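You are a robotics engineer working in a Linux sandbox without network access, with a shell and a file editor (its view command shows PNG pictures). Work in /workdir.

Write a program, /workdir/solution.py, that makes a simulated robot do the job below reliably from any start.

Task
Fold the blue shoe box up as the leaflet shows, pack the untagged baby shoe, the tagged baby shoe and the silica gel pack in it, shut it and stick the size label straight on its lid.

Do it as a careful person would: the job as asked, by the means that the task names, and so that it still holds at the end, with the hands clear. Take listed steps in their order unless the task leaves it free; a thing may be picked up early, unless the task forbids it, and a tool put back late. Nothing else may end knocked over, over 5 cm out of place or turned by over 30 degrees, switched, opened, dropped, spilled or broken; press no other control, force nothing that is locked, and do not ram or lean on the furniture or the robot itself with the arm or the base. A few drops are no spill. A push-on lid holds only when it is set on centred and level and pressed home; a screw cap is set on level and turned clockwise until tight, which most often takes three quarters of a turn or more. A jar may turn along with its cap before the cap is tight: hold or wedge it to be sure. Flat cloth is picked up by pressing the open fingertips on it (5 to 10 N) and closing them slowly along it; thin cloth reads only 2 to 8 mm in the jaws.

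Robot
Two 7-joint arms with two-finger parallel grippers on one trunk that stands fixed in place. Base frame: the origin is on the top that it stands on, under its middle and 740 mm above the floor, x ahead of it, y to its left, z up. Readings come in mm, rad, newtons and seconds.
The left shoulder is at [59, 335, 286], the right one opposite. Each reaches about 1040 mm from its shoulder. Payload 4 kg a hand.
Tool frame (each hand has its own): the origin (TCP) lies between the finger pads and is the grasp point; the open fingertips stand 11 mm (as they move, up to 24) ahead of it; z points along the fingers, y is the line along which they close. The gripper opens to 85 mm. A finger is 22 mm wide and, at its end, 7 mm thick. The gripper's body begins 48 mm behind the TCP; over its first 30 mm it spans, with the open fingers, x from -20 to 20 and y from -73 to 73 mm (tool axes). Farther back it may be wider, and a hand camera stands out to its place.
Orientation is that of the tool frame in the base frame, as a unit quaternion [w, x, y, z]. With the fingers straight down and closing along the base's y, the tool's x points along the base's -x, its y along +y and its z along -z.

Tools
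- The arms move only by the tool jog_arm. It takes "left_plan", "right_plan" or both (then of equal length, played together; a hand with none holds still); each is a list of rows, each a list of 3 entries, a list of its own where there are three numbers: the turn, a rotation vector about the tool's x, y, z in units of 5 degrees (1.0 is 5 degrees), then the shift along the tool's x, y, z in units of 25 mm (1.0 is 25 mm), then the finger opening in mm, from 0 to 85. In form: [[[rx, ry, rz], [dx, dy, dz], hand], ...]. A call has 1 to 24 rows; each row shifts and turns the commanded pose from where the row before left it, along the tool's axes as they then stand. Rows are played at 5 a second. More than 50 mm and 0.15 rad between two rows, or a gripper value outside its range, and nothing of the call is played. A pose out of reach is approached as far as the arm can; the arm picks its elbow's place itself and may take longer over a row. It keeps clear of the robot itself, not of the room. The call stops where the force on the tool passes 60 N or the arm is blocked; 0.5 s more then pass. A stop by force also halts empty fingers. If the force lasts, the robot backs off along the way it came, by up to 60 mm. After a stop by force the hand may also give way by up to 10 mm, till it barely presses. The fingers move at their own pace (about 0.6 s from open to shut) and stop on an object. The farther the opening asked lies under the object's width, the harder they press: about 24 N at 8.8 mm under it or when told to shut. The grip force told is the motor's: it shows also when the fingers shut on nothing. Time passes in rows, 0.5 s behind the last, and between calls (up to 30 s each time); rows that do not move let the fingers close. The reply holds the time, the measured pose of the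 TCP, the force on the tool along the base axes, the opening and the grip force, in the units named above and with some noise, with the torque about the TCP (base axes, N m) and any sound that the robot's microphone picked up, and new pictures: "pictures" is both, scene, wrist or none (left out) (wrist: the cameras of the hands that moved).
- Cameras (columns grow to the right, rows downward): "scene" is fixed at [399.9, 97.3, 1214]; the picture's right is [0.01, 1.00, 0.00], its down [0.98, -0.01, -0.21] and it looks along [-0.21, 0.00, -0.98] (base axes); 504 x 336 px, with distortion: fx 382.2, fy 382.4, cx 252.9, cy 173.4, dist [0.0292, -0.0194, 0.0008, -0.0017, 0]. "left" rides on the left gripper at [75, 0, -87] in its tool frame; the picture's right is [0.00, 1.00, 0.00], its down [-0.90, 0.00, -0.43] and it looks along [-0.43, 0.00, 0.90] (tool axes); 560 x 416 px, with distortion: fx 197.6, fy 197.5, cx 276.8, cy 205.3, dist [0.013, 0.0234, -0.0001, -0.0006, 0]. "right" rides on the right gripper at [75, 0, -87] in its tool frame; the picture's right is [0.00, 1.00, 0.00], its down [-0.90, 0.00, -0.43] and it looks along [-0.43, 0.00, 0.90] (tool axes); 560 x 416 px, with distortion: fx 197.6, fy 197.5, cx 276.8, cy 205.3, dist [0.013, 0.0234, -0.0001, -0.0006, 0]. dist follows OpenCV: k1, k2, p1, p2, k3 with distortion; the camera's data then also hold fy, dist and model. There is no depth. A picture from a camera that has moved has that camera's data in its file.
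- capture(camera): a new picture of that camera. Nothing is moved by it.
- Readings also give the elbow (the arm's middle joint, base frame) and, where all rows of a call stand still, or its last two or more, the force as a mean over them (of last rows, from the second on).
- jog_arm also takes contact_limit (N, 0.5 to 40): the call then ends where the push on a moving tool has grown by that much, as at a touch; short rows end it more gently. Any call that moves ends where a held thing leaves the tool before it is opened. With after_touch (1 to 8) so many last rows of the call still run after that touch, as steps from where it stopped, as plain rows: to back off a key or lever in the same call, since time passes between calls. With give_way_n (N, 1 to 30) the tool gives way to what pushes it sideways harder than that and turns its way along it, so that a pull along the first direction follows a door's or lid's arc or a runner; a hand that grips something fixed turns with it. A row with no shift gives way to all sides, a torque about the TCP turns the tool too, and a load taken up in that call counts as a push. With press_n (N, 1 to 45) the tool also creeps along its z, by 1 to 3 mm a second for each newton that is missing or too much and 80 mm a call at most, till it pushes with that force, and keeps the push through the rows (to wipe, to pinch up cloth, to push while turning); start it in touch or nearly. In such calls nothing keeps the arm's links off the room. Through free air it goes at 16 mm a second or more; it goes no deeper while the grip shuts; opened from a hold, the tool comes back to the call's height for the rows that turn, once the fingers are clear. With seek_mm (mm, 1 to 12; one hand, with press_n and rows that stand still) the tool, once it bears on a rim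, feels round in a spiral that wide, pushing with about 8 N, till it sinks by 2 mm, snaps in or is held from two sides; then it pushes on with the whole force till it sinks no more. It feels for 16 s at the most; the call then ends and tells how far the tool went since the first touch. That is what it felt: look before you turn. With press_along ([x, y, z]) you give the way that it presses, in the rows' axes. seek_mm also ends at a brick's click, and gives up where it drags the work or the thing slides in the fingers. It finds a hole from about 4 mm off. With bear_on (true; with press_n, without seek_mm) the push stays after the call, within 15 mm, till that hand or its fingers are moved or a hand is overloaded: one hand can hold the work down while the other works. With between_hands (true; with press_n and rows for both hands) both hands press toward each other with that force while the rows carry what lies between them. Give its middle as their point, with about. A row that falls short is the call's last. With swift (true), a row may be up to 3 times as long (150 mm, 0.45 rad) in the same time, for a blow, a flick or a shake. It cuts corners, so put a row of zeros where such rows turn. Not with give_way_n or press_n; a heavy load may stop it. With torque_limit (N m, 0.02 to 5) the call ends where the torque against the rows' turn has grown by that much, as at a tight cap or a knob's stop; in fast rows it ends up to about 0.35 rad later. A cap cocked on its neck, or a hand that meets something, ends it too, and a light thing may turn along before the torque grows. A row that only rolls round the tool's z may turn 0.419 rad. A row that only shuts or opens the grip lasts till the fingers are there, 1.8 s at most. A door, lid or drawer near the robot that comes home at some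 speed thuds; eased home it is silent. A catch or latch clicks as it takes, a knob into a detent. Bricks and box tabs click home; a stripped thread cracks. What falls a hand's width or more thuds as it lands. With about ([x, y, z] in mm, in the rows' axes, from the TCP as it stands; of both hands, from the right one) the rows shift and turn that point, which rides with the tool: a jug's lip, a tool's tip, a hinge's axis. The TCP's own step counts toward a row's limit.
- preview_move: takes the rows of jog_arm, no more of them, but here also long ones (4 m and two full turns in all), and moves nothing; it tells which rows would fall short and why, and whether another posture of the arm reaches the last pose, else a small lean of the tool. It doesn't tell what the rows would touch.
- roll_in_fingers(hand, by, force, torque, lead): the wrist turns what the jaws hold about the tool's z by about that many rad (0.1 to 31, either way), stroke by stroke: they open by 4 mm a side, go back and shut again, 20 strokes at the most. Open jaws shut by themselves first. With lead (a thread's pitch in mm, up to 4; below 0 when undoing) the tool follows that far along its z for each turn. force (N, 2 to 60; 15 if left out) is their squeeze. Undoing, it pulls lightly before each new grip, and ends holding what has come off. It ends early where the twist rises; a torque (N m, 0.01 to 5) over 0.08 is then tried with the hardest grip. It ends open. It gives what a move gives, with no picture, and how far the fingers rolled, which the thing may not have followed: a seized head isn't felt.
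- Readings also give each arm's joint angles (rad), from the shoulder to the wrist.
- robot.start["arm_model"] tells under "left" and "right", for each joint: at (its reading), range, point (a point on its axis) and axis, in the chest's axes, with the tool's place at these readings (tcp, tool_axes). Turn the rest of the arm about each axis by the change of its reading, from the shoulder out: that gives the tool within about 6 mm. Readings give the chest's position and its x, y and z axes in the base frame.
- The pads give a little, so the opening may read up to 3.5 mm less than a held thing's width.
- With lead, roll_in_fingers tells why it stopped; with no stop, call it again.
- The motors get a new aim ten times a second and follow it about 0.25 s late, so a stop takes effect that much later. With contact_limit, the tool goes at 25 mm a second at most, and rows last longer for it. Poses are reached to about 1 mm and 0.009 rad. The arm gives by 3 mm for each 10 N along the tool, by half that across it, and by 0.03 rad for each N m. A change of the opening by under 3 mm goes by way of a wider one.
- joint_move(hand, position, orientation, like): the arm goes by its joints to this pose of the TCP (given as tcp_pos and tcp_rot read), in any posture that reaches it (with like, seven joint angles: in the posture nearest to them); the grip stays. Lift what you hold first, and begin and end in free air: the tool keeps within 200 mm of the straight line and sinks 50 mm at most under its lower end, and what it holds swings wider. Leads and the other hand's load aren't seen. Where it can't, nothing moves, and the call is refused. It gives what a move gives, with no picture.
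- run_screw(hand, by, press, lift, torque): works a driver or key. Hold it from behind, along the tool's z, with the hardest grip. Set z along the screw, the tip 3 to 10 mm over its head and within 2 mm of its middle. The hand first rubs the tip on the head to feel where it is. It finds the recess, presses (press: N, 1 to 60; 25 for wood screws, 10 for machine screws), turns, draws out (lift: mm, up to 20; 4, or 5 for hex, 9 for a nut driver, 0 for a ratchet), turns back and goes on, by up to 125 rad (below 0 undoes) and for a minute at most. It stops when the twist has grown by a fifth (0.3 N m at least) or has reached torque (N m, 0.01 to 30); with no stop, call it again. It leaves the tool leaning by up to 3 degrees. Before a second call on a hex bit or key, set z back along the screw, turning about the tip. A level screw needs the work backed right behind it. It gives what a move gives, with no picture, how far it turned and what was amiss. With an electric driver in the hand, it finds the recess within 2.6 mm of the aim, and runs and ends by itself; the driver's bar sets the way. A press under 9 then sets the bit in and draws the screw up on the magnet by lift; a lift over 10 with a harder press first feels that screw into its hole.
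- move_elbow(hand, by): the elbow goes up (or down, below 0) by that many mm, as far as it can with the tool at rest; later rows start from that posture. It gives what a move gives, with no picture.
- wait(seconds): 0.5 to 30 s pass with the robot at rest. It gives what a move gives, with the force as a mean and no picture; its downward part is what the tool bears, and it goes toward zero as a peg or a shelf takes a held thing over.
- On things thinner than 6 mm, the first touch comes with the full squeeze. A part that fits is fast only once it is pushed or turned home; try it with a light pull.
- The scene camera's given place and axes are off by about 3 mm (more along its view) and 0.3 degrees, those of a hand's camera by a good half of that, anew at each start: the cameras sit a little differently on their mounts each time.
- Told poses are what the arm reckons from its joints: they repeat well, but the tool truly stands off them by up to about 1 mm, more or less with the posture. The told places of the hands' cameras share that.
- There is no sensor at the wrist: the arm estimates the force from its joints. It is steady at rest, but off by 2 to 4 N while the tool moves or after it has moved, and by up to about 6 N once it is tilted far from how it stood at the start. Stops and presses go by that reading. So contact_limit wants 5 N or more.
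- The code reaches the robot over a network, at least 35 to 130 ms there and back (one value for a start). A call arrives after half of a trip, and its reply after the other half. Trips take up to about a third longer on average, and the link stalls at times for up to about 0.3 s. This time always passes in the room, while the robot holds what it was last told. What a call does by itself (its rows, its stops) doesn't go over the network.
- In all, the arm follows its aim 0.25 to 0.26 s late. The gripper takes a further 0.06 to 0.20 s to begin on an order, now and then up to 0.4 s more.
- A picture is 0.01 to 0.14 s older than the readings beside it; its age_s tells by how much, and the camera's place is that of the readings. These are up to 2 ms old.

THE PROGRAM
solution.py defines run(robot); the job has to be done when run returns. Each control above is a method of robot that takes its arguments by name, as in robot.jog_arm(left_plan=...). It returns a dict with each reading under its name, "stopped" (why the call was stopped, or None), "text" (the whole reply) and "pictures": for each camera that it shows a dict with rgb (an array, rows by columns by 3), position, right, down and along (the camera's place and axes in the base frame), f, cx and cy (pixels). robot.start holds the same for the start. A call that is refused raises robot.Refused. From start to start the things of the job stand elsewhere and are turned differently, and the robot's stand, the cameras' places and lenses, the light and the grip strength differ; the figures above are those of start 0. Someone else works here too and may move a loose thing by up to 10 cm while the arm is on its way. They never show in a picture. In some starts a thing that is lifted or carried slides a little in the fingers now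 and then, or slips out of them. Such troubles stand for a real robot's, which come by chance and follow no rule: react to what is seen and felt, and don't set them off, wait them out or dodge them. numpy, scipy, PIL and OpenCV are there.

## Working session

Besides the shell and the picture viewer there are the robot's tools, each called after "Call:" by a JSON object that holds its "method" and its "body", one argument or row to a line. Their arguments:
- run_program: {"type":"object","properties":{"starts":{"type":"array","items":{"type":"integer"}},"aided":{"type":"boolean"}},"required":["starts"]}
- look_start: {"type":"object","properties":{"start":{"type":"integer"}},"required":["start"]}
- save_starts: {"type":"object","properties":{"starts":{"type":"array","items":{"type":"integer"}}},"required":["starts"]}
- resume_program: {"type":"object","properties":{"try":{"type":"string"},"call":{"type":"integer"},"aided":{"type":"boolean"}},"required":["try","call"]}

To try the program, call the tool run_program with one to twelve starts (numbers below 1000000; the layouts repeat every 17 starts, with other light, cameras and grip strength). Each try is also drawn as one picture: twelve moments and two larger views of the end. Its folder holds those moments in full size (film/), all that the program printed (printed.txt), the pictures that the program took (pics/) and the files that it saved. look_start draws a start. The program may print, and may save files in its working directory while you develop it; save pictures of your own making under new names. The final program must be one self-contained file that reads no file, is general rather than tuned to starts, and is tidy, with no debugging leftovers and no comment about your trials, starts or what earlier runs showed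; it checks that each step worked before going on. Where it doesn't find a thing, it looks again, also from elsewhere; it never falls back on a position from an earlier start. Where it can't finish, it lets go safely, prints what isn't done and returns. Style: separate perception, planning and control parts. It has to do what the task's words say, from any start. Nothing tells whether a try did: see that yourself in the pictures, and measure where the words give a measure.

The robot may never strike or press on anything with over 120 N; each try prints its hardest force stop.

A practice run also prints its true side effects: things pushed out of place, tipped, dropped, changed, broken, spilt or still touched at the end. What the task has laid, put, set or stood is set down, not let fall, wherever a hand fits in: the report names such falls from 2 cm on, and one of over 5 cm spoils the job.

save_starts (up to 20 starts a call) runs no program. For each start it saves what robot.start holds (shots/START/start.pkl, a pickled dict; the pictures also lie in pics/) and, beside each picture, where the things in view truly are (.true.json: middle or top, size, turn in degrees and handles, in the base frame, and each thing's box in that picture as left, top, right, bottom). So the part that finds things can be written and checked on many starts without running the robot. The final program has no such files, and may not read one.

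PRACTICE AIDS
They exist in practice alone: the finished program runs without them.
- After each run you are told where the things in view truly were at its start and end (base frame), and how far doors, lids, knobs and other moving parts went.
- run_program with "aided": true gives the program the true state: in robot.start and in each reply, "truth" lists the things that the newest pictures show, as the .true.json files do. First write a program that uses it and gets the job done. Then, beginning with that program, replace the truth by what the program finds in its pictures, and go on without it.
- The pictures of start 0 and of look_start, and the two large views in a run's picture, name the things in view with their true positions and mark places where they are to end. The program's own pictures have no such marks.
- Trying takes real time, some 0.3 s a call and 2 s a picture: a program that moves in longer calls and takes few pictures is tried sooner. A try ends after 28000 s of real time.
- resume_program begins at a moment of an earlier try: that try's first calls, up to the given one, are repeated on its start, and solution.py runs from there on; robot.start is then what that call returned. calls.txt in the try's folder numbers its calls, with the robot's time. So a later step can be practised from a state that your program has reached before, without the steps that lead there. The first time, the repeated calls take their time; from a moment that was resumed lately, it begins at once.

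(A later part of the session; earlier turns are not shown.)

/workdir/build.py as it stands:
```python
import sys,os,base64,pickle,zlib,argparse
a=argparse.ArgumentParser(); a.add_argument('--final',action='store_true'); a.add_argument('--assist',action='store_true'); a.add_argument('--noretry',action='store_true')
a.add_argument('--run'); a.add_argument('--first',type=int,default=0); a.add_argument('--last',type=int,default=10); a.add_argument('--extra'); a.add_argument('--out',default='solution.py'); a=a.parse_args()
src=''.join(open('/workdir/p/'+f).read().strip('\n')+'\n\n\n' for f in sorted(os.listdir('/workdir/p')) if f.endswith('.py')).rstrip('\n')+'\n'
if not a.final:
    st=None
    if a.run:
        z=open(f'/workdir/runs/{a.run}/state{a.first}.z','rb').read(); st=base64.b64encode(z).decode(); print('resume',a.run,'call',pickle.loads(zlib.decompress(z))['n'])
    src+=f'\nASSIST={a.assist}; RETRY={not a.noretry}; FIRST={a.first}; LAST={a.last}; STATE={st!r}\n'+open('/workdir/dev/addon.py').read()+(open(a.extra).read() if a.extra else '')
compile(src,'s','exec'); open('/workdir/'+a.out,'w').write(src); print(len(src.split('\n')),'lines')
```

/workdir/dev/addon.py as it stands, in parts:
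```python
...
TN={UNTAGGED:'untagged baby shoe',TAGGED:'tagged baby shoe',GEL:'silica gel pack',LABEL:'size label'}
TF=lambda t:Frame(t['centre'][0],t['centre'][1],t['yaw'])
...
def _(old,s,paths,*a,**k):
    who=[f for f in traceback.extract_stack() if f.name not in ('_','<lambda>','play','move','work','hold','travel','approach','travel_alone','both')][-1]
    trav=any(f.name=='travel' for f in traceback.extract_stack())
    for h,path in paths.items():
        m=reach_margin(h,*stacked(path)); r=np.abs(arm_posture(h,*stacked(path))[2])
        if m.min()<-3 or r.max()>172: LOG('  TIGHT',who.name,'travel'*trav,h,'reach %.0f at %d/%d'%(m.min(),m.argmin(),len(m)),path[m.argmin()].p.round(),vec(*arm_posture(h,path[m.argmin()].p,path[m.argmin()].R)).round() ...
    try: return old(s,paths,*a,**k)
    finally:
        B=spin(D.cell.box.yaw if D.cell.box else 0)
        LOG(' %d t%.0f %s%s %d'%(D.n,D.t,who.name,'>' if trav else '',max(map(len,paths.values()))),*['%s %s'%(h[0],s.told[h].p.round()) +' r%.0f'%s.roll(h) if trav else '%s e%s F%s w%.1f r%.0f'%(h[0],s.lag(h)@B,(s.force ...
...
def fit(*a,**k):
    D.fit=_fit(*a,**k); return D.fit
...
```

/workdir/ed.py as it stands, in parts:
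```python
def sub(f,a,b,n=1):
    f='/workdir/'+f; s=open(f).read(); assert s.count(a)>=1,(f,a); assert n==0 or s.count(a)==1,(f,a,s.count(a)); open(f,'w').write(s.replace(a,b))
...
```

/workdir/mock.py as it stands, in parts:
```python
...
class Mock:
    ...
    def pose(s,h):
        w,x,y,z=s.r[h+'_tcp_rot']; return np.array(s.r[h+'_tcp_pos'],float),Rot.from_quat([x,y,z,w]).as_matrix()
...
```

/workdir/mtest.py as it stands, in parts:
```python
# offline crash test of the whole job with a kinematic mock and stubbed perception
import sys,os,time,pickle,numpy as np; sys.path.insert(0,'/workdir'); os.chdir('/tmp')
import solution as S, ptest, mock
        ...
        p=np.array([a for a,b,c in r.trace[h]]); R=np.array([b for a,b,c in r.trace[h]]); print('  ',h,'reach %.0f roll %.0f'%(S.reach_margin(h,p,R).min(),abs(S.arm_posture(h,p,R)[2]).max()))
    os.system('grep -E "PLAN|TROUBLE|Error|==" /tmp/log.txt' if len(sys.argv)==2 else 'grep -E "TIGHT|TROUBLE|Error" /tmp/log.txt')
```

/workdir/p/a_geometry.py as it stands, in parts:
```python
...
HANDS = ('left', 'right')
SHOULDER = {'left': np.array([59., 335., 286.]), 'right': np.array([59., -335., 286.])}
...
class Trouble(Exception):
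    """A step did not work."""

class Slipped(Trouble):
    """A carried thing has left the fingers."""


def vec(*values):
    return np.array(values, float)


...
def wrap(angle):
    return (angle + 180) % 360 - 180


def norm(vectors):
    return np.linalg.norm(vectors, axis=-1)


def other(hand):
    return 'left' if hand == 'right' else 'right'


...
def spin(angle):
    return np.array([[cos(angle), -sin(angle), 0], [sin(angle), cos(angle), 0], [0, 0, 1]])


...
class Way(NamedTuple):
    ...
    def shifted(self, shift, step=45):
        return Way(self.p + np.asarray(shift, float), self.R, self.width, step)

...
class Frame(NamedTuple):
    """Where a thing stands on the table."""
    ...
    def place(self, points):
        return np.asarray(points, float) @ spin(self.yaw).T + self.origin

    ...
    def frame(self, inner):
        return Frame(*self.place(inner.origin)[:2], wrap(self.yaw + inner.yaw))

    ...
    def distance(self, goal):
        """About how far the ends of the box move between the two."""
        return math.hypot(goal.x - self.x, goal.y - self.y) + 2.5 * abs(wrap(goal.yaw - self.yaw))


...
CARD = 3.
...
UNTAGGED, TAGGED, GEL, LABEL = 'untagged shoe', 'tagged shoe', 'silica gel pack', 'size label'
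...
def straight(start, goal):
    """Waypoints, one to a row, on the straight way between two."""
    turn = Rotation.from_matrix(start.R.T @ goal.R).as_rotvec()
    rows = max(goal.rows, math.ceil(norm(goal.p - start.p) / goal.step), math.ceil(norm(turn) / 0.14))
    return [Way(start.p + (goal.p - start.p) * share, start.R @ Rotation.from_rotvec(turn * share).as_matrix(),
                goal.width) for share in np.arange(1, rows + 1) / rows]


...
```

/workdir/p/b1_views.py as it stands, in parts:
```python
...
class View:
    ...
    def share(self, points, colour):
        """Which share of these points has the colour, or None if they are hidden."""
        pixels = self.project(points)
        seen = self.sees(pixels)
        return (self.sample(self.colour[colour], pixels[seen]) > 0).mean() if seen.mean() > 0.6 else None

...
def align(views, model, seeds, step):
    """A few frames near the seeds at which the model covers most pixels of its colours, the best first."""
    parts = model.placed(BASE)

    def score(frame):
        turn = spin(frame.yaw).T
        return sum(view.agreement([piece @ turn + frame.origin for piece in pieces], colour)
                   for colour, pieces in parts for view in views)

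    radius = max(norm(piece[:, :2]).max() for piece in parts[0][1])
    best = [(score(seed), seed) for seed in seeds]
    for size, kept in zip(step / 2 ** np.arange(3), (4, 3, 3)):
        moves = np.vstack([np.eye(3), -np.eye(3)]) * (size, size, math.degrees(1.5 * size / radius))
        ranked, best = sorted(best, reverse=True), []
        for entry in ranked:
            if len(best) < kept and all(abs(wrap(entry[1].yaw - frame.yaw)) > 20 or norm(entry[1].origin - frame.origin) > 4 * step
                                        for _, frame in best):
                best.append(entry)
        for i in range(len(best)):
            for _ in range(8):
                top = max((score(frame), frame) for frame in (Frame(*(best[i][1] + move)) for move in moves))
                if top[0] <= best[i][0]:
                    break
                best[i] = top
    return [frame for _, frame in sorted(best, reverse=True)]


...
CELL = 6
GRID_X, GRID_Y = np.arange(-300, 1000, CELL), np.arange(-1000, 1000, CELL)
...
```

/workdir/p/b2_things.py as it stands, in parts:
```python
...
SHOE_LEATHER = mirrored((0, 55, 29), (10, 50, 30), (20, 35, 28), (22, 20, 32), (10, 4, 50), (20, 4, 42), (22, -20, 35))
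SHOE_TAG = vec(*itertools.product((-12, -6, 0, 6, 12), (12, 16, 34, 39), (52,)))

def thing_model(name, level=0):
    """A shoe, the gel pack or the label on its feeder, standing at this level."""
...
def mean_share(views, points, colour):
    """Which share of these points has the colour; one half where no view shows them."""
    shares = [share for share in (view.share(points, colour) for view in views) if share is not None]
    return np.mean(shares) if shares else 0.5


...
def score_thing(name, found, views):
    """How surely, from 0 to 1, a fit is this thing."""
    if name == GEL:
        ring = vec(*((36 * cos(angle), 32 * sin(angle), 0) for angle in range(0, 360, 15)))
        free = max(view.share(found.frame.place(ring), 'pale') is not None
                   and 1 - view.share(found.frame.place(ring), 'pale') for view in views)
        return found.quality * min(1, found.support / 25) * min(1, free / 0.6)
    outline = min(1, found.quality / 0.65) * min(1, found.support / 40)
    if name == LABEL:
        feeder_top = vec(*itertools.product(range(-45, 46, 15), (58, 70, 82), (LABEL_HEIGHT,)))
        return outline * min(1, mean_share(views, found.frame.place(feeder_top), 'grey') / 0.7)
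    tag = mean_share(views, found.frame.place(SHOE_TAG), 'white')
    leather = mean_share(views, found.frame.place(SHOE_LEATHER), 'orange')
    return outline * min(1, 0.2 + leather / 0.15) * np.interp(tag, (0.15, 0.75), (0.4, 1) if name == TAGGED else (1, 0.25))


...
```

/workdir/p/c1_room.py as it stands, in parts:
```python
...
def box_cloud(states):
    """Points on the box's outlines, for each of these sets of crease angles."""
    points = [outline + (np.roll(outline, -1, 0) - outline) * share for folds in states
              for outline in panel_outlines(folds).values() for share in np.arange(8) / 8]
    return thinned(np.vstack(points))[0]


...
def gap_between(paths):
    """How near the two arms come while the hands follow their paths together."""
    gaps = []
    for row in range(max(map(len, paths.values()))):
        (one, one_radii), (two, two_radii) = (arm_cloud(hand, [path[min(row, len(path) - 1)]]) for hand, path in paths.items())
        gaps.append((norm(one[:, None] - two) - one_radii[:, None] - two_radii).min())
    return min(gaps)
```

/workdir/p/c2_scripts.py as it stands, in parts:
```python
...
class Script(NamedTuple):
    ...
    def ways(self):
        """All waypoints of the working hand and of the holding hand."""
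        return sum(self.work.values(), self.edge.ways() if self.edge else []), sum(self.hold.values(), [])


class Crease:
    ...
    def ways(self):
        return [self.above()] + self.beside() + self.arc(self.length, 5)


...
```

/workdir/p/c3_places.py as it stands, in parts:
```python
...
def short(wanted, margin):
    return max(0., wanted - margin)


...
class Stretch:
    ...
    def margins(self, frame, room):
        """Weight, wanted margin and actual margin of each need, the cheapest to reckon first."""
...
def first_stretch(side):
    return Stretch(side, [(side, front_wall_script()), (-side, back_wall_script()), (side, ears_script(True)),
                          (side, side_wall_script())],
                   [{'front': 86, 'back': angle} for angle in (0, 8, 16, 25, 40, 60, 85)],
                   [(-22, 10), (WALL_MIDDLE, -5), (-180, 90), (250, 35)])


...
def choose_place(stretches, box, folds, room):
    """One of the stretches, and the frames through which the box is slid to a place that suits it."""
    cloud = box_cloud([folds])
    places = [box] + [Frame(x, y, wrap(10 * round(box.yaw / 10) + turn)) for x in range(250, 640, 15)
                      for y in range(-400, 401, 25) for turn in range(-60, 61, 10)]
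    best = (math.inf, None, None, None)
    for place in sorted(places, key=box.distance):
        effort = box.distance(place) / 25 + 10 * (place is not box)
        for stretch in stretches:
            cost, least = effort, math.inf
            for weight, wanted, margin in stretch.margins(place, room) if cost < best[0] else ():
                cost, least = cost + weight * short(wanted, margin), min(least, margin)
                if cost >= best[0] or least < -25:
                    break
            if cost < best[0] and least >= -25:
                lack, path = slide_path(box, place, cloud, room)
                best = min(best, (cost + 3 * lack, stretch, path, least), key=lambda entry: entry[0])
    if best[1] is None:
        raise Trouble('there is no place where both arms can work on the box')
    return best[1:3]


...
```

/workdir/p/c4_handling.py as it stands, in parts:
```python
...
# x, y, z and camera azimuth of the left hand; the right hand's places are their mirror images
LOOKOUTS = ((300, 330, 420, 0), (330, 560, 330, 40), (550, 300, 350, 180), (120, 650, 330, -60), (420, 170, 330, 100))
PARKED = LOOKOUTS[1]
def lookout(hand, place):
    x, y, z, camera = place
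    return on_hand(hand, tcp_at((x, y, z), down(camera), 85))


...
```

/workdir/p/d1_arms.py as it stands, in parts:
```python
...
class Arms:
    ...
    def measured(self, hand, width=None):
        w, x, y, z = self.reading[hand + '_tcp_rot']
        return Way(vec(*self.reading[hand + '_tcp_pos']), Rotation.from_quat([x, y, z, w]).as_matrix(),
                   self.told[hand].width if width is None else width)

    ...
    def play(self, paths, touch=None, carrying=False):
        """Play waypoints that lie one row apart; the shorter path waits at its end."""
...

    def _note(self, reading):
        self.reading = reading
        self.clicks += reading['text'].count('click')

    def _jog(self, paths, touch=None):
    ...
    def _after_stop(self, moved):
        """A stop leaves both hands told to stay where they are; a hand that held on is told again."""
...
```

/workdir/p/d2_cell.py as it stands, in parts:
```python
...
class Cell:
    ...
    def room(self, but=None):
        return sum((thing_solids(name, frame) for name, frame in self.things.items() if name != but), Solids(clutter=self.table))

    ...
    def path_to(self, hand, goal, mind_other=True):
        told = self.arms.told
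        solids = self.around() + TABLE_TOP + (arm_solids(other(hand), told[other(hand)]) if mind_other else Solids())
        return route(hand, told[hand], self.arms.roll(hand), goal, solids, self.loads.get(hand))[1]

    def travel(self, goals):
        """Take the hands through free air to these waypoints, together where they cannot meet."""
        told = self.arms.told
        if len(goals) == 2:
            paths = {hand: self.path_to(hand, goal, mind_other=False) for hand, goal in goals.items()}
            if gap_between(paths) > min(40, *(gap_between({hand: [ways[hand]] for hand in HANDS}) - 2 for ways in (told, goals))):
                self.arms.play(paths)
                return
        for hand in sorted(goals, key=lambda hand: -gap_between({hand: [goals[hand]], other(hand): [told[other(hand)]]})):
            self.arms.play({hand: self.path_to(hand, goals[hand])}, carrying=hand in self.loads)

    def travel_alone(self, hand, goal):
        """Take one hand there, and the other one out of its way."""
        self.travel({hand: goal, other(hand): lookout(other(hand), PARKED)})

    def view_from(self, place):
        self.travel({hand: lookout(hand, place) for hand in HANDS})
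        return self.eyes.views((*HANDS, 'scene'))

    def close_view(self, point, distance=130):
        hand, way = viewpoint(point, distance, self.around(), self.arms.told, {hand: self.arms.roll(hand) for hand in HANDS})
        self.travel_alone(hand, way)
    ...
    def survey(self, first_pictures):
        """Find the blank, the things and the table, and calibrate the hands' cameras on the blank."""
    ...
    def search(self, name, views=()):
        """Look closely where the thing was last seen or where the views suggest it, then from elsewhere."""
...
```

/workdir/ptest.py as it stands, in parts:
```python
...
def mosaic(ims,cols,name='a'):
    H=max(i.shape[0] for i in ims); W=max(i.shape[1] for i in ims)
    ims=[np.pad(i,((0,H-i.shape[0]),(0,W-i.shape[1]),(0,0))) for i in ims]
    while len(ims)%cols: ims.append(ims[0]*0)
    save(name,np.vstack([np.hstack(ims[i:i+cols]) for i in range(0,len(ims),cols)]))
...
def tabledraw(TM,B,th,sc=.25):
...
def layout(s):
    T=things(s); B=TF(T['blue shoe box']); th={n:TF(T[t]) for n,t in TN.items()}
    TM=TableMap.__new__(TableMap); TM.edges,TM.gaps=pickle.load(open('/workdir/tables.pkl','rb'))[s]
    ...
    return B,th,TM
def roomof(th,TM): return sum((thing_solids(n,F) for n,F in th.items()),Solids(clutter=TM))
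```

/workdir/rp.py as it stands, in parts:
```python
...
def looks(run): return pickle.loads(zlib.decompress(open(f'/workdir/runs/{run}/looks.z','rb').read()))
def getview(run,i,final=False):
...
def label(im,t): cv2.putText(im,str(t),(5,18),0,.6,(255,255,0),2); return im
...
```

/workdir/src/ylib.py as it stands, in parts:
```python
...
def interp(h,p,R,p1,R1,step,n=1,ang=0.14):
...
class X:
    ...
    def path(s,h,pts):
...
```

View /workdir/v/a.png

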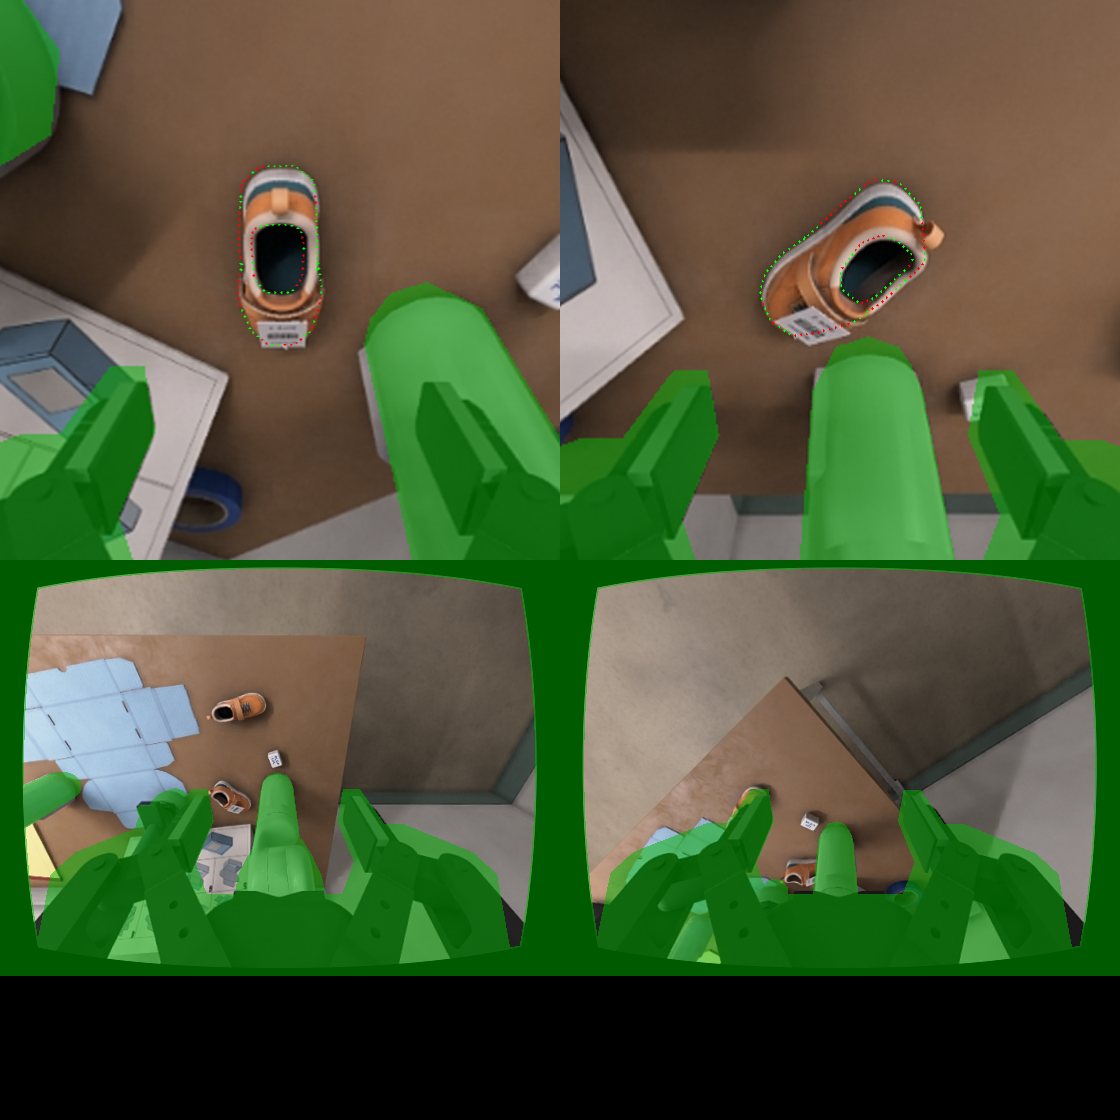

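```bash
cd /workdir && cat > /tmp/t.py <<'E'
import sys; sys.path.insert(0,"/workdir")
from rp import *
import re
TAG2=vec(*itertools.product((-10,-5,0,5,10),(14,20,26,32,38),(52,)))
rows=[]
for run in sorted(glob.glob('/workdir/runs/05[6-9]_start*')):
    run=os.path.basename(run)
    if not os.path.exists(f'/workdir/runs/{run}/looks.z'): continue
    for l in open(f'/workdir/runs/{run}/log.txt'):
        m=re.match(r'  SEE#(\d+) (untagged|tagged) shoe',l)
        if m:
            try: v=getview(run,int(m.group(1)))
            except Exception as e: continue
            n=m.group(2)+' shoe'; T=TF(v.d['truth'][TN[n]]); f=fit([v],thing_model(n),T,slack=5)
            rows.append((n,run,m.group(1),*[round(mean_share([v],f.frame.place(P),c),2) for P in (SHOE_TAG,TAG2) for c in ('white','pale')],round(f.quality,2)))
for s in range(17):
    try: V,T=survey(s)
    except Exception as e: continue
    for n in (UNTAGGED,TAGGED):
        t=[x for x in (T if isinstance(T,list) else T.values()) if isinstance(x,dict) and x.get('name')==TN[n]]
        F=layout(s)[1][n]
        for v in V[7:]:
            if norm(v.position-F.origin)<330 and v.share(F.place(SHOE_TAG),'pale') is not None:
                f=fit([v],thing_model(n),F,slack=5)
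                rows.append((n,s,'',*[round(mean_share([v],f.frame.place(P),c),2) for P in (SHOE_TAG,TAG2) for c in ('white','pale')],round(f.quality,2)))
for n in (UNTAGGED,TAGGED):
    A=np.array([r[3:] for r in rows if r[0]==n],float); print(n,len(A)); print(np.percentile(A,[0,5,25,50,75,95,100],axis=0))
E
python3 /tmp/t.py
```

```text
untagged shoe 22
[[0.   0.   0.   0.12 0.75]
 [0.   0.   0.   0.12 0.76]
 [0.   0.   0.   0.2  0.82]
 [0.   0.05 0.   0.24 0.89]
 [0.   0.1  0.   0.32 0.91]
 [0.05 0.1  0.04 0.36 0.93]
 [0.05 0.3  0.08 0.36 0.94]]
tagged shoe 41
[[0.4  0.5  0.68 0.8  0.61]
 [0.45 0.55 0.8  0.96 0.62]
 [0.85 0.95 0.96 1.   0.66]
 [0.95 0.95 1.   1.   0.81]
 [1.   1.   1.   1.   0.88]
 [1.   1.   1.   1.   0.9 ]
 [1.   1.   1.   1.   0.92]]
```

```bash
cd /workdir && python3 - <<'E'
from ed import *
sub('b2_things','SHOE_TAG = vec(*itertools.product((-12, -6, 0, 6, 12), (12, 16, 34, 39), (52,)))','SHOE_TAG = vec(*itertools.product(range(-10, 11, 5), range(14, 39, 6), (52,)))')
sub('b2_things','np.interp(tag, (0.15, 0.75)','np.interp(tag, (0.15, 0.65)')
sub('c4_handling','(550, 300, 350, 180)','(520, 330, 350, 130)')
E
cat ed.py; cat > /tmp/t.py <<'E'
import sys; sys.path.insert(0,"/workdir")
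from rp import *
from scipy.sparse import coo_matrix,csgraph
def reachable(box,folds,room):
    cloud=box_cloud([folds]); cells=np.stack(np.broadcast_arrays(GRID_X[:,None],GRID_Y,CARD),-1)
    field=room.distance(cells.reshape(-1,3)).reshape(cells.shape[:2])
    xs=box.x+15*np.arange(-12,30); ys=box.y+15*np.arange(-45,46); yaws=box.yaw+5*np.arange(-36,37)
    C=np.zeros((len(xs),len(ys),len(yaws)))
    for k,a in enumerate(yaws):
        p=cloud@spin(a).T
        i=np.clip(np.round((xs[:,None]+p[:,0]-GRID_X[0])/CELL).astype(int),0,len(GRID_X)-1); j=np.clip(np.round((ys[:,None]+p[:,1]-GRID_Y[0])/CELL).astype(int),0,len(GRID_Y)-1)
        C[:,:,k]=field[i[:,None],j[None]].min(-1)
    lab,_=ndimage.label(C>min(5,C[12,45,36]-1),np.ones((3,3,3))); ok=lab==lab[12,45,36]
    return [Frame(xs[i],ys[j],wrap(yaws[k])) for i,j,k in zip(*np.nonzero(ok)) if j%2==1 and k%2==0 and 200<xs[i]<640 and abs(ys[j])<420],C[12,45,36]
for s in (14,1):
    B,th,TM=layout(s); room=roomof(th,TM)
    t=time.time(); P,c0=reachable(B,{},room); print(s,len(P),c0,time.time()-t, sorted({round(p.yaw) for p in P}))
    for side in (1,-1):
        S=first_stretch(side); R=[]
        for p in P:
            m=[];cost=0
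            for w,want,mm in S.margins(p,room):
                m.append(mm); cost+=w*short(want,mm)
                if cost>170: break
            R.append((cost,p,m))
        R.sort(key=lambda r:r[0])
        for r in R[:4]: print('  ',side,round(r[0]),vec(*r[1]).round(),vec(*r[2]).round())
E
timeout 550 python3 /tmp/t.py
```

```text
def sub(f,a,b,n=1):
    f='/workdir/'+f; s=open(f).read(); assert s.count(a)>=1,(f,a); assert n==0 or s.count(a)==1,(f,a,s.count(a)); open(f,'w').write(s.replace(a,b))
def between(f,a,b,new):
    f='/workdir/'+f; s=open(f).read(); i=s.index(a); j=s.index(b,i+1) if b else len(s); open(f,'w').write(s[:i]+new+s[j:])
14 532 41.658619914626485 0.45999741554260254 [-179, -169, -159, -149, -139, -129, -119, -109, -59, -49, -39, -29, -19, -9, 1, 11, 21, 31, 41, 51, 61, 71, 81, 91, 101, 111, 121, 131, 141, 151, 161, 171]
   1 167 [403. 161.  91.] [362.  80.   2.  16. -29.]
   1 170 [268. 251. 131.] [ 126. -145.]
   1 171 [ 208.  191. -109.] [ 205. -146.]
   1 171 [ 253.  311. -159.] [  80. -146.]
   -1 170 [ 298.  311. -179.] [ 168. -122.    2.]
   -1 170 [253. 161. -29.] [  99. -145.]
   -1 170 [343. 221. 111.] [ 242. -145.]
   -1 171 [313. 251.  71.] [ 245. -146.]
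1 11423 19.36934081159523 0.5089962482452393 [-176, -166, -156, -146, -136, -126, -116, -106, -96, -86, -76, -66, -56, -46, -36, -26, -16, -6, 4, 14, 24, 34, 44, 54, 64, 74, 84, 94, 104, 114, 124, 134, 144, 154, 164, 174]
   1 84 [420. -62. -46.] [ 60. -21. -12.  41.  20.]
   1 104 [435. -62. -46.] [ 49. -36.  -8.  55.  12.]
   1 107 [405. -32. -46.] [ 50. -16. -41.  39.  18.]
   1 110 [420. -32. -46.] [ 39. -23. -37.  52.  32.]
   -1 136 [525. -32. 144.] [ 34.  11. -97.  35.  17.]
   -1 136 [ 450. -122.  134.] [169.  13.  13.  22. -22.]
   -1 144 [555. -62. 144.] [  34.   31. -113.   25.   13.]
   -1 145 [510. -32. 144.] [ 45.   4. -85.  25.  10.]Traceback (most recent call last):
  File "<stdin>", line 2, in <module>
  File "/workdir/ed.py", line 2, in sub
    f='/workdir/'+f; s=open(f).read(); assert s.count(a)>=1,(f,a); assert n==0 or s.count(a)==1,(f,a,s.count(a)); open(f,'w').write(s.replace(a,b))
                       ~~~~^^^
FileNotFoundError: [Errno 2] No such file or directory: '/workdir/b2_things'
```

```bash
cd /workdir && cat > ed.py <<'E'
import glob
def _f(f): return f if f.startswith('/') else '/workdir/'+f if '/' in f else glob.glob('/workdir/p/'+f+'*')[0]
def sub(f,a,b,n=1):
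    f=_f(f); s=open(f).read(); assert s.count(a)>=1,(f,a); assert n==0 or s.count(a)==1,(f,a,s.count(a)); open(f,'w').write(s.replace(a,b))
def between(f,a,b,new):
    f=_f(f); s=open(f).read(); i=s.index(a); j=s.index(b,i+1) if b else len(s); open(f,'w').write(s[:i]+new+s[j:])
E
python3 - <<'E'
from ed import *
sub('b2','SHOE_TAG = vec(*itertools.product((-12, -6, 0, 6, 12), (12, 16, 34, 39), (52,)))','SHOE_TAG = vec(*itertools.product(range(-10, 11, 5), range(14, 39, 6), (52,)))')
sub('b2','np.interp(tag, (0.15, 0.75)','np.interp(tag, (0.15, 0.65)')
sub('c4','(550, 300, 350, 180)','(520, 330, 350, 130)')
E
cat > /tmp/t2.py <<'E'
import sys; sys.path.insert(0,"/workdir")
from rp import *
ims=[]
for s in (14,1):
    B,th,TM=layout(s); ims.append(tabledraw(TM,[(B,{},(255,0,0))],th,.35))
    f=sorted(glob.glob(f'/workdir/runs/055_start{s}/film/*'))
    import PIL.Image as I
    ims.append(cv2.resize(np.array(I.open(glob.glob(f'/workdir/runs/055_start{s}/pics/000_scene.png')[0]).convert('RGB')),None,fx=1.35,fy=1.35))
mosaic(ims,2)
E
python3 /tmp/t2.py; cat mock.py | head -60
```

```text
import pickle,json,numpy as np,copy
from scipy.spatial.transform import Rotation as Rot
def things(s):
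    T={}
    for c in ['scene','left','right']:
        for t in json.load(open(f'/workdir/shots/{s}/pics/000_{c}.true.json'))['things']: T[t['name']]=t
    return T
class Mock:
    class Refused(Exception): pass
    def __init__(s,n):
        s.start=pickle.load(open(f'/workdir/shots/{n}/start.pkl','rb')); s.start['truth']=list(things(n).values())
        s.r={k:copy.deepcopy(v) for k,v in s.start.items() if k!='pictures'}; s.r['stopped']=None; s.r['text']=''; s.trace={'left':[],'right':[]}; s.calls=0
    def pose(s,h):
        w,x,y,z=s.r[h+'_tcp_rot']; return np.array(s.r[h+'_tcp_pos'],float),Rot.from_quat([x,y,z,w]).as_matrix()
    def jog_arm(s,left_plan=None,right_plan=None,**kw):
        from solution import arm_posture
        s.calls+=1
        if left_plan and right_plan: assert len(left_plan)==len(right_plan)
        for h,pl in (('left',left_plan),('right',right_plan)):
            if not pl: continue
            assert 1<=len(pl)<=24; json.dumps(pl)
            p,R=s.pose(h)
            for t,d,w in pl:
                assert np.linalg.norm(d)*25<=50 and np.radians(np.linalg.norm(t)*5)<=0.15 and 0<=w<=85,(t,d,w)
                p=p+R@np.array(d)*25; R=R@Rot.from_rotvec(np.array(t)*5,degrees=True).as_matrix(); s.trace[h].append((p,R,w))
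            x,y,z,q=Rot.from_matrix(R).as_quat(); s.r[h+'_tcp_pos']=p.tolist(); s.r[h+'_tcp_rot']=[q,x,y,z]; s.r[h+'_width']=w
            s.r[h+'_joint angles']=[0]*6+[np.radians(arm_posture(h,p,R)[2])*(-1 if h=='left' else 1)]
        s.r['time_s']+=0.5+0.2*len(left_plan or right_plan)
        return copy.deepcopy(s.r)
    def wait(s,seconds): s.r['time_s']+=seconds; return copy.deepcopy(s.r)
    def capture(s,camera): return {'pictures':{camera:s.start['pictures'][camera]},'truth':s.start['truth']}
```

View /workdir/v/a.png

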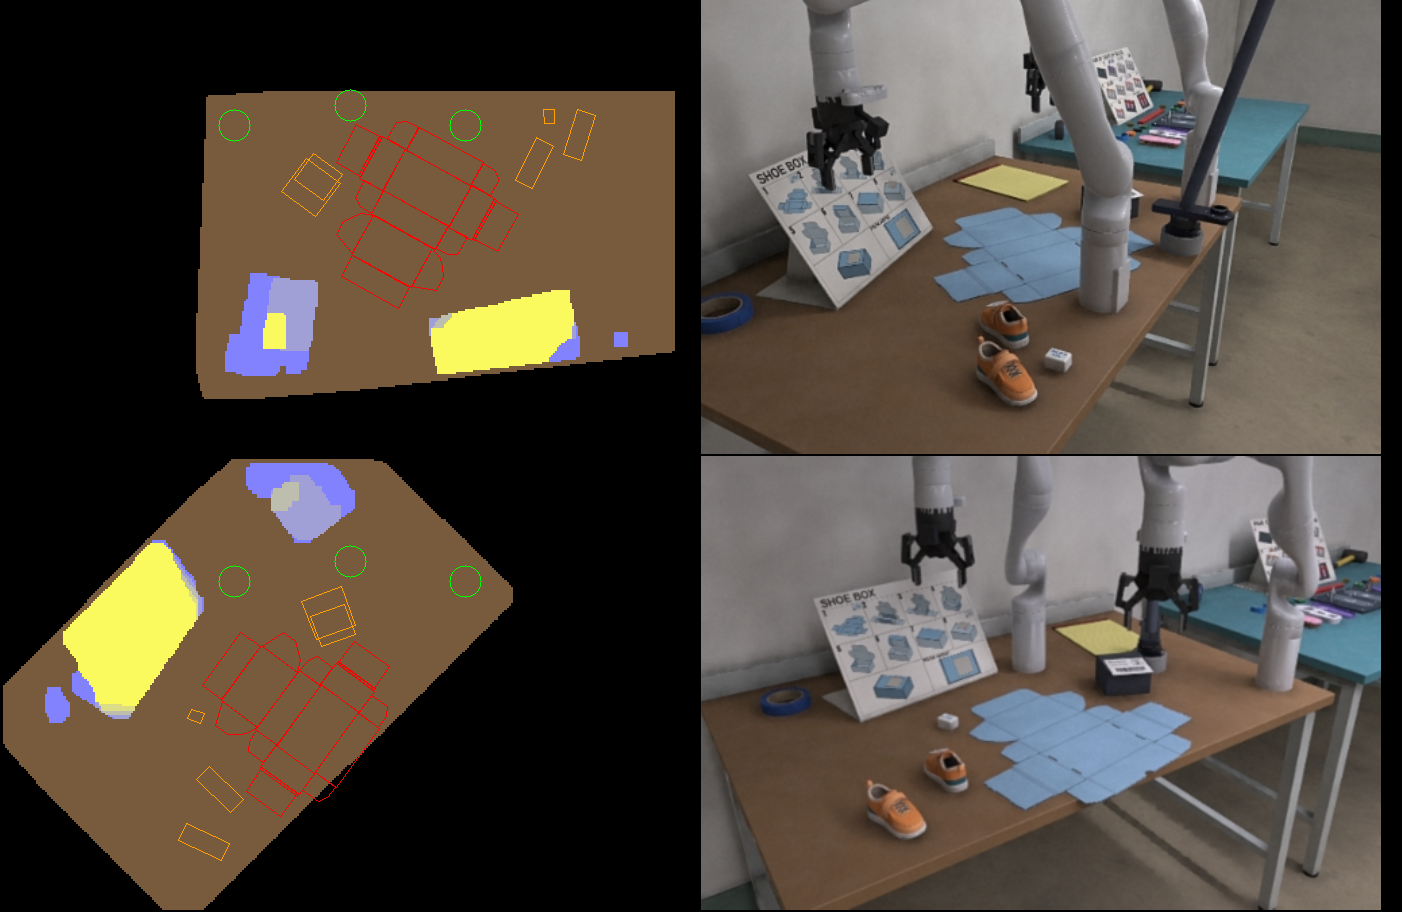

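```bash
cd /workdir && python3 - <<'E'
from ed import *
sub('a_','''class Slipped(Trouble):''','''class OutOfReach(Trouble):
    """An arm fell well short of a pose."""


class Slipped(Trouble):''')
between('d1','        for _ in range(8):\n            length','    def _note','''        for attempt in range(8):
            length = max(map(len, paths.values()))
            paths = {hand: path + path[-1:] * (length - len(path)) for hand, path in paths.items()}
            for first in range(0, length, 24):
                self._jog({hand: path[first:first + 24] for hand, path in paths.items()}, touch)
                stopped, text = self.reading['stopped'], self.reading['text']
                if stopped or 'out of reach' in text:
                    break
            else:
                return False
            self._after_stop(paths)
            let_go = re.search(r'stopped in row (\\d+).*held thing left', text)
            if let_go and carrying:
                raise Slipped('the thing slipped out of the fingers')
            if let_go:
                row = first + max(0, int(let_go.group(1)) - 2)
            elif 'out of reach' in text:
                row = min(first + 24, length) - 1
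                if any(norm(self.told[hand].p - path[row].p) > 20 for hand, path in paths.items()):
                    raise OutOfReach('a pose was out of reach')
                if attempt and row == length - 1:
                    return False
            elif touch is None:
                raise Trouble('a hand was blocked')
            else:
                return True
            paths = {hand: straight(self.told[hand], path[row]) + path[row + 1:] for hand, path in paths.items()}
        raise Trouble('a move was stopped again and again')

    def unwind(self, hand, goal):
        """Rise, and go to a pose in free air by the joints, so that the arm stands elbow up again."""
        self._jog({hand: straight(self.told[hand], self.told[hand].shifted((0, 0, max(1, goal.p[2] - self.told[hand].p[2]))))})
        x, y, z, w = Rotation.from_matrix(goal.R).as_quat()
        reach = goal.p - SHOULDER[hand]
        heading = math.atan2(reach[1], reach[0]) * (-1 if hand == 'left' else 1)
        self._note(self.robot.joint_move(hand=hand, position=goal.p.tolist(), orientation=[w, x, y, z],
                                         like=[heading, 0.2, 0, 1.6, 0, 1.3, 0]))
        self.told[hand] = self.measured(hand)

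''')
between('d2','    def travel(self, goals):','    def travel_alone','''    def travel(self, goals):
        """Take the hands through free air to these waypoints; arms that have wound themselves up begin afresh."""
        try:
            self._travel(goals)
        except OutOfReach:
            for hand in goals:
                self.arms.unwind(hand, lookout(hand, PARKED))
            self._travel(goals)

    def _travel(self, goals):
        """The hands go together where they cannot meet."""
        told = self.arms.told
        if len(goals) == 2:
            paths = {hand: self.path_to(hand, goal, mind_other=False) for hand, goal in goals.items()}
            if gap_between(paths) > min(40, *(gap_between({hand: [ways[hand]] for hand in HANDS}) - 2 for ways in (told, goals))):
                self.arms.play(paths)
                return
        for hand in sorted(goals, key=lambda hand: -gap_between({hand: [goals[hand]], other(hand): [told[other(hand)]]})):
            self.arms.play({hand: self.path_to(hand, goals[hand])}, carrying=hand in self.loads)

''')
sub('c3','''                best = min(best, (cost + 3 * lack, stretch, path, least), key=lambda entry: entry[0])
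    if best[1] is None:''','''                if lack < 12:
                    best = min(best, (cost + 3 * lack, stretch, path), key=lambda entry: entry[0])
    if best[1] is None:''')
sub('c3','best = (math.inf, None, None, None)','best = (math.inf, None, None)')
sub('c3','return best[1:3]','return best[1:]')
sub('dev/addon.py',"'work','hold','travel',","'work','hold','_move','_travel','travel',")
E
python3 build.py && (for s in 2 3 4 5 6 7 8 10 11 12 13 15; do (mkdir -p /tmp/m$s && sed "s#os.chdir('/tmp')#os.chdir('/tmp/m$s')#; s#/tmp/log.txt#/tmp/m$s/log.txt#g; s#len(sys.argv)==2#0#" mtest.py > /tmp/m$s/mt.py && timeout 560 python3 /tmp/m$s/mt.py $s > /tmp/m$s/out 2>&1) & done; wait; for s in 2 3 4 5 6 7 8 10 11 12 13 15; do cut -c1-150 /tmp/m$s/out; done); nproc
```

```text
2316 lines
end
2 robot 488s calls 189 cpu 88s
  TIGHT fold_back_wall  left reach 93 at 1/21 [317.  -1.  34.] [348.   4. 149.] roll 172 at 5
  TIGHT shut_lid  right reach -10 at 4/8 [ 386. -205.  130.] [622. 113.  -4.] roll 4 at 4
end
3 robot 496s calls 190 cpu 91s
  TIGHT shut_lid  right reach -10 at 4/8 [ 386. -205.  130.] [622. 113.  -4.] roll 4 at 4
end
4 robot 479s calls 185 cpu 88s
  TIGHT shut_lid  left reach -10 at 4/8 [386. 205. 130.] [622. 113.   4.] roll 4 at 4
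end
5 robot 479s calls 186 cpu 91s
  TIGHT lift_edge  right reach 138 at 6/7 [299.  55.  73.] [ 393.   17. -178.] roll 178 at 6
  TIGHT fold_back_wall  right reach 137 at 0/21 [298.  59.  54.] [ 392.   14. -172.] roll 179 at 4
  TIGHT change_hold  right reach -9 at 10/41 [367. 130.  31.] [721. 109. 151.] roll 151 at 10
  TIGHT shut_lid  right reach 135 at 13/23 [238. 194. 176.] [577.  62. -87.] roll 173 at 4
end
6 robot 487s calls 187 cpu 90s
  TIGHT lift_edge  right reach 110 at 6/7 [315.  20.  73.] [ 365.   12. -177.] roll 177 at 6
  TIGHT fold_back_wall  right reach 109 at 0/21 [315.  24.  54.] [ 364.    9. -169.] roll 177 at 4
  TIGHT shut_lid  left reach -10 at 4/8 [386. 205. 130.] [622. 113.   4.] roll 4 at 4
end
7 robot 483s calls 186 cpu 88s
  TIGHT shut_lid  left reach -10 at 4/8 [386. 205. 130.] [622. 113.   4.] roll 4 at 4
end
8 robot 477s calls 186 cpu 89s
  TIGHT lift_edge  right reach 63 at 6/7 [314. -58.  73.] [ 318.    9. -155.] roll 176 at 5
  TIGHT shut_lid  left reach -10 at 4/8 [386. 205. 130.] [622. 113.   4.] roll 4 at 4
end
10 robot 512s calls 195 cpu 96s
  TIGHT pack  right reach -6 at 6/13 [  50. -516.   59.] [249.  22. -16.] roll 25 at 0
  TIGHT shut_lid  right reach -17 at 4/8 [ 401. -230.  130.] [630. 114.  -2.] roll 4 at 7
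end
11 robot 486s calls 187 cpu 84s
  TIGHT shut_lid  right reach -10 at 4/8 [ 386. -205.  130.] [622. 113.  -4.] roll 4 at 4
end
12 robot 482s calls 186 cpu 91s
  TIGHT shut_lid  left reach -10 at 4/8 [386. 205. 130.] [622. 113.   4.] roll 4 at 4
end
13 robot 480s calls 185 cpu 87s
  TIGHT shut_lid  right reach -10 at 4/8 [ 386. -205.  130.] [622. 113.  -4.] roll 4 at 4
end
15 robot 470s calls 182 cpu 86s
  TIGHT fold_back_wall  left reach 91 at 1/21 [314.  -1.  34.] [346.   4. 148.] roll 172 at 5
  TIGHT shut_lid  right reach -10 at 4/8 [ 386. -205.  130.] [622. 113.  -4.] roll 4 at 4
2
```

Call:
{"method": "run_program", "body": {
  "starts": [19,20,21,22,23,24,25,27,28,29,30,32],
  "aided": true
}}

```text
start 19: the program ran to its end; ended at 283 s after 120 calls; force stops 0; side effects: shoebox left side is still touched; shoebox left inner is still touched; shoebox right front ear is still touched; picture: runs/060_start19/film.png
truly, at the start (base frame, mm): blue shoe box middle [267.0, -253.0, 2.0], turned 76.0 degrees; untagged baby shoe middle [228.0, -683.0, 31.0], turned -142.0 degrees; blue shoe box inside top [263.0, -252.0, 3.0], turned 76.0 degrees; tagged baby shoe middle [235.0, -560.0, 31.0], turned 87.0 degrees; size label middle [212.0, 137.0, 75.0], turned 127.0 degrees; shoe strap middle [228.0, -559.0, 46.0], turned to -0.0 degrees (shut 0.0, open 110.0); blue shoe box left front ear middle [333.0, -409.0, 2.0], turned to -0.0 degrees (shut 90.0, open 0.0); shoe strap middle [232.0, -689.0, 46.0], turned to -0.0 degrees (shut 0.0, open 110.0); blue shoe box right inner wall middle [323.0, -33.0, 2.0], turned to 0.0 degrees (shut 90.0, open 0.0); blue shoe box right wall top middle [313.0, -72.0, 2.0], turned to 0.0 degrees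 (shut 90.0, open 0.0); blue shoe box right outer wall middle [303.0, -112.0, 2.0], turned to -0.0 degrees (shut 90.0, open 0.0); blue shoe box right front ear middle [400.0, -148.0, 2.0], turned to -0.0 degrees (shut 90.0, open 0.0); blue shoe box left inner wall middle [211.0, -473.0, 2.0], turned to 0.0 degrees (shut 90.0, open 0.0); blue shoe box left wall top middle [221.0, -434.0, 2.0], turned to 0.0 degrees (shut 90.0, open 0.0); blue shoe box left outer wall middle [231.0, -394.0, 2.0], turned to -0.0 degrees (shut 90.0, open 0.0); blue shoe box right back ear middle [201.0, -97.0, 2.0], turned to 0.0 degrees (shut 90.0, open 0.0)
truly, at the end (base frame, mm): blue shoe box middle [430.0, -176.0, 80.0], turned 88.0 degrees; untagged baby shoe middle [228.0, -683.0, 31.0], turned -142.0 degrees; tagged baby shoe middle [235.0, -560.0, 31.0], turned 87.0 degrees; silica gel pack middle [16.0, -487.0, 13.0], turned -23.0 degrees; size label middle [212.0, 137.0, 75.0], turned 127.0 degrees; blue shoe box left inner wall middle [406.0, -254.0, 141.0], turned to 111.5 degrees (shut 90.0, open 0.0); blue shoe box left outer wall middle [409.0, -272.0, 139.0], turned to 89.6 degrees (shut 90.0, open 0.0); blue shoe box left front ear middle [443.0, -265.0, 158.0], turned to 89.5 degrees (shut 90.0, open 0.0); blue shoe box left wall top middle [390.0, -260.0, 173.0], turned to 49.3 degrees (shut 90.0, open 0.0); blue shoe box left back ear middle [371.0, -272.0, 121.0], turned to 89.5 degrees (shut 90.0, open 0.0); blue shoe box right front ear middle [480.0, -31.0, 110.0], turned to -0.8 degrees (shut 90.0, open 0.0); blue shoe box right outer wall middle [435.0, -34.0, 46.0], turned to 2.0 degrees (shut 90.0, open 0.0); blue shoe box right wall top middle [436.0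, 6.0, 37.0], turned to 4.2 degrees (shut 90.0, open 0.0); blue shoe box right back ear middle [373.0, -50.0, 60.0], turned to 49.0 degrees (shut 90.0, open 0.0); blue shoe box right inner wall middle [434.0, 46.0, 33.0], turned to 3.8 degrees (shut 90.0, open 0.0); blue shoe box front wall middle [474.0, -161.0, 144.0], turned to 85.2 degrees (shut 90.0, open 0.0)
truly, parts that move: shoe strap turns from 0 (shut) to 110 (open) degrees: -0 at the start, -0 to -0 on the way, -0 at the end; blue shoe box left front ear turns from 90 (shut) to 0 (open) degrees: -0 at the start, -15 to 95.4 on the way, 89.5 at the end; shoe strap turns from 0 (shut) to 110 (open) degrees: -0 at the start, -0 to -0 on the way, -0 at the end; blue shoe box right inner wall turns from 90 (shut) to 0 (open) degrees: 0 at the start, 0 to 3.8 on the way, 3.8 at the end; blue shoe box right wall top turns from 90 (shut) to 0 (open) degrees: 0 at the start, 0 to 4.2 on the way, 4.2 at the end; blue shoe box right outer wall turns from 90 (shut) to 0 (open) degrees: -0 at the start, -3.4 to 2 on the way, 2 at the end; blue shoe box right front ear turns from 90 (shut) to 0 (open) degrees: -0 at the start, -15 to -0 on the way, -0.8 at the end; blue shoe box left inner wall turns from 90 (shut) to 0 (open) degrees: 0 at the start, 0 to 124.7 on the way, 111.5 at the end
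stopped in 3 fold the first side wall Trouble('the tabs of a side wall did not click home')

start 20: the program ran to its end; ended at 750 s after 368 calls; force stops 0; side effects: none; picture: runs/060_start20/film.png
truly, at the start (base frame, mm): blue shoe box middle [314.0, -191.0, 2.0], turned 107.0 degrees; untagged baby shoe middle [249.0, -605.0, 31.0], turned 30.0 degrees; blue shoe box inside top [310.0, -193.0, 3.0], turned 107.0 degrees; tagged baby shoe middle [0.0, -446.0, 31.0], turned -98.0 degrees; silica gel pack middle [86.0, -591.0, 13.0], turned -9.0 degrees; size label middle [185.0, 157.0, 75.0], turned 53.0 degrees; blue shoe box right front ear middle [373.0, -32.0, 2.0], turned to -0.0 degrees (shut 90.0, open 0.0); blue shoe box right outer wall middle [271.0, -52.0, 2.0], turned to -0.0 degrees (shut 90.0, open 0.0); blue shoe box right wall top middle [259.0, -13.0, 2.0], turned to 0.0 degrees (shut 90.0, open 0.0); blue shoe box front wall middle [413.0, -161.0, 2.0], turned to 0.0 degrees (shut 90.0, open 0.0); blue shoe box right inner wall middle [248.0, 26.0, 2.0], turned to 0.0 degrees (shut 90.0, open 0.0); shoe strap middle [245.0, -599.0, 46.0], turned to -0.0 degrees (shut 0.0, open 110.0); blue shoe box right back ear middle [176.0, -92.0, 2.0], turned to 0.0 degrees (shut 90.0, open 0.0); blue shoe box back wall middle [215.0, -222.0, 2.0], turned to -0.0 degrees (shut 90.0, open 0.0); blue shoe box left front ear middle [452.0, -290.0, 2.0], turned to -0.0 degrees (shut 90.0, open 0.0); label feeder middle [156.0, 179.0, 38.0], turned 53.0 degrees
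truly, at the end (base frame, mm): blue shoe box middle [275.0, -126.0, 2.0], turned 103.0 degrees; size label middle [273.0, -106.0, 76.0], turned 103.0 degrees; blue shoe box left wall top middle [299.0, -229.0, 77.0], turned to 86.3 degrees (shut 90.0, open 0.0); blue shoe box left outer wall middle [299.0, -232.0, 39.0], turned to 89.7 degrees (shut 90.0, open 0.0); blue shoe box left back ear middle [261.0, -237.0, 39.0], turned to 89.6 degrees (shut 90.0, open 0.0)
truly, parts that move: blue shoe box right front ear turns from 90 (shut) to 0 (open) degrees: -0 at the start, -45.9 to 97.3 on the way, 89.6 at the end; blue shoe box right outer wall turns from 90 (shut) to 0 (open) degrees: -0 at the start, -0.9 to 90.4 on the way, 89.7 at the end; blue shoe box right wall top turns from 90 (shut) to 0 (open) degrees: 0 at the start, -1.6 to 90.3 on the way, 85.9 at the end; blue shoe box front wall turns from 90 (shut) to 0 (open) degrees: 0 at the start, 0 to 145.4 on the way, 89.8 at the end; blue shoe box right inner wall turns from 90 (shut) to 0 (open) degrees: 0 at the start, -0.1 to 128.2 on the way, 94.4 at the end; shoe strap turns from 0 (shut) to 110 (open) degrees: -0 at the start, -0 to -0 on the way, -0 at the end; blue shoe box right back ear turns from 90 (shut) to 0 (open) degrees: 0 at the start, 0 to 90.1 on the way, 89.6 at the end; blue shoe box back wall turns from 90 (shut) to 0 (open) degrees: -0 at the start, -0 to 87.5 on the way, 86.7 at the end
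end

start 21: the program ran to its end; ended at 631 s after 297 calls; force stops 0; side effects: none; picture: runs/060_start21/film.png
truly, at the start (base frame, mm): blue shoe box middle [291.0, 39.0, 2.0], turned 112.0 degrees; untagged baby shoe middle [218.0, -415.0, 31.0], turned -36.0 degrees; blue shoe box inside top [287.0, 37.0, 3.0], turned 112.0 degrees; tagged baby shoe middle [217.0, -276.0, 31.0], turned 78.0 degrees; silica gel pack middle [75.0, -224.0, 13.0], turned 137.0 degrees; size label middle [256.0, 393.0, 75.0], turned 90.0 degrees; blue shoe box front wall middle [387.0, 78.0, 2.0], turned to 0.0 degrees (shut 90.0, open 0.0); blue shoe box left inner wall middle [376.0, -172.0, 2.0], turned to 0.0 degrees (shut 90.0, open 0.0); blue shoe box right front ear middle [335.0, 202.0, 2.0], turned to -0.0 degrees (shut 90.0, open 0.0); blue shoe box left front ear middle [437.0, -48.0, 2.0], turned to -0.0 degrees (shut 90.0, open 0.0); blue shoe box left wall top middle [361.0, -134.0, 2.0], turned to 0.0 degrees (shut 90.0, open 0.0); shoe strap middle [211.0, -274.0, 46.0], turned to -0.0 degrees (shut 0.0, open 110.0); shoe strap middle [222.0, -410.0, 46.0], turned to -0.0 degrees (shut 0.0, open 110.0); blue shoe box left outer wall middle [346.0, -97.0, 2.0], turned to -0.0 degrees (shut 90.0, open 0.0); blue shoe box right outer wall middle [235.0, 174.0, 2.0], turned to -0.0 degrees (shut 90.0, open 0.0); baby shoe tag middle [192.0, -270.0, 52.0], turned to -0.0 degrees (shut -10.0, open 30.0)
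truly, at the end (base frame, mm): blue shoe box middle [279.0, 130.0, 2.0], turned 80.0 degrees; size label middle [284.0, 147.0, 75.0], turned 80.0 degrees; label feeder middle [221.0, 393.0, 38.0], turned 91.0 degrees; blue shoe box right wall top middle [297.0, 233.0, 77.0], turned to 84.7 degrees (shut 90.0, open 0.0); blue shoe box right outer wall middle [298.0, 237.0, 39.0], turned to 89.7 degrees (shut 90.0, open 0.0); blue shoe box right lid wing middle [288.0, 227.0, 46.0], turned to 88.3 degrees (shut 90.0, open 0.0); blue shoe box right inner wall middle [297.0, 230.0, 40.0], turned to 95.6 degrees (shut 90.0, open 0.0)
truly, parts that move: blue shoe box front wall turns from 90 (shut) to 0 (open) degrees: 0 at the start, 0 to 144.7 on the way, 89.2 at the end; blue shoe box left inner wall turns from 90 (shut) to 0 (open) degrees: 0 at the start, 0 to 125.9 on the way, 99.9 at the end; blue shoe box right front ear turns from 90 (shut) to 0 (open) degrees: -0 at the start, -45.7 to 97.8 on the way, 89.6 at the end; blue shoe box left front ear turns from 90 (shut) to 0 (open) degrees: -0 at the start, -22.3 to 96.7 on the way, 89.6 at the end; blue shoe box left wall top turns from 90 (shut) to 0 (open) degrees: 0 at the start, -0.9 to 82.9 on the way, 79.5 at the end; shoe strap turns from 0 (shut) to 110 (open) degrees: -0 at the start, -0 to -0 on the way, -0 at the end; shoe strap turns from 0 (shut) to 110 (open) degrees: -0 at the start, -0 to -0 on the way, -0 at the end; blue shoe box left outer wall turns from 90 (shut) to 0 (open) degrees: -0 at the start, -0 to 90.3 on the way, 89.7 at the end
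end

start 22: the program ran to its end; ended at 263 s after 119 calls; force stops 1, the hardest at 62 N; side effects: none; picture: runs/060_start22/film.png
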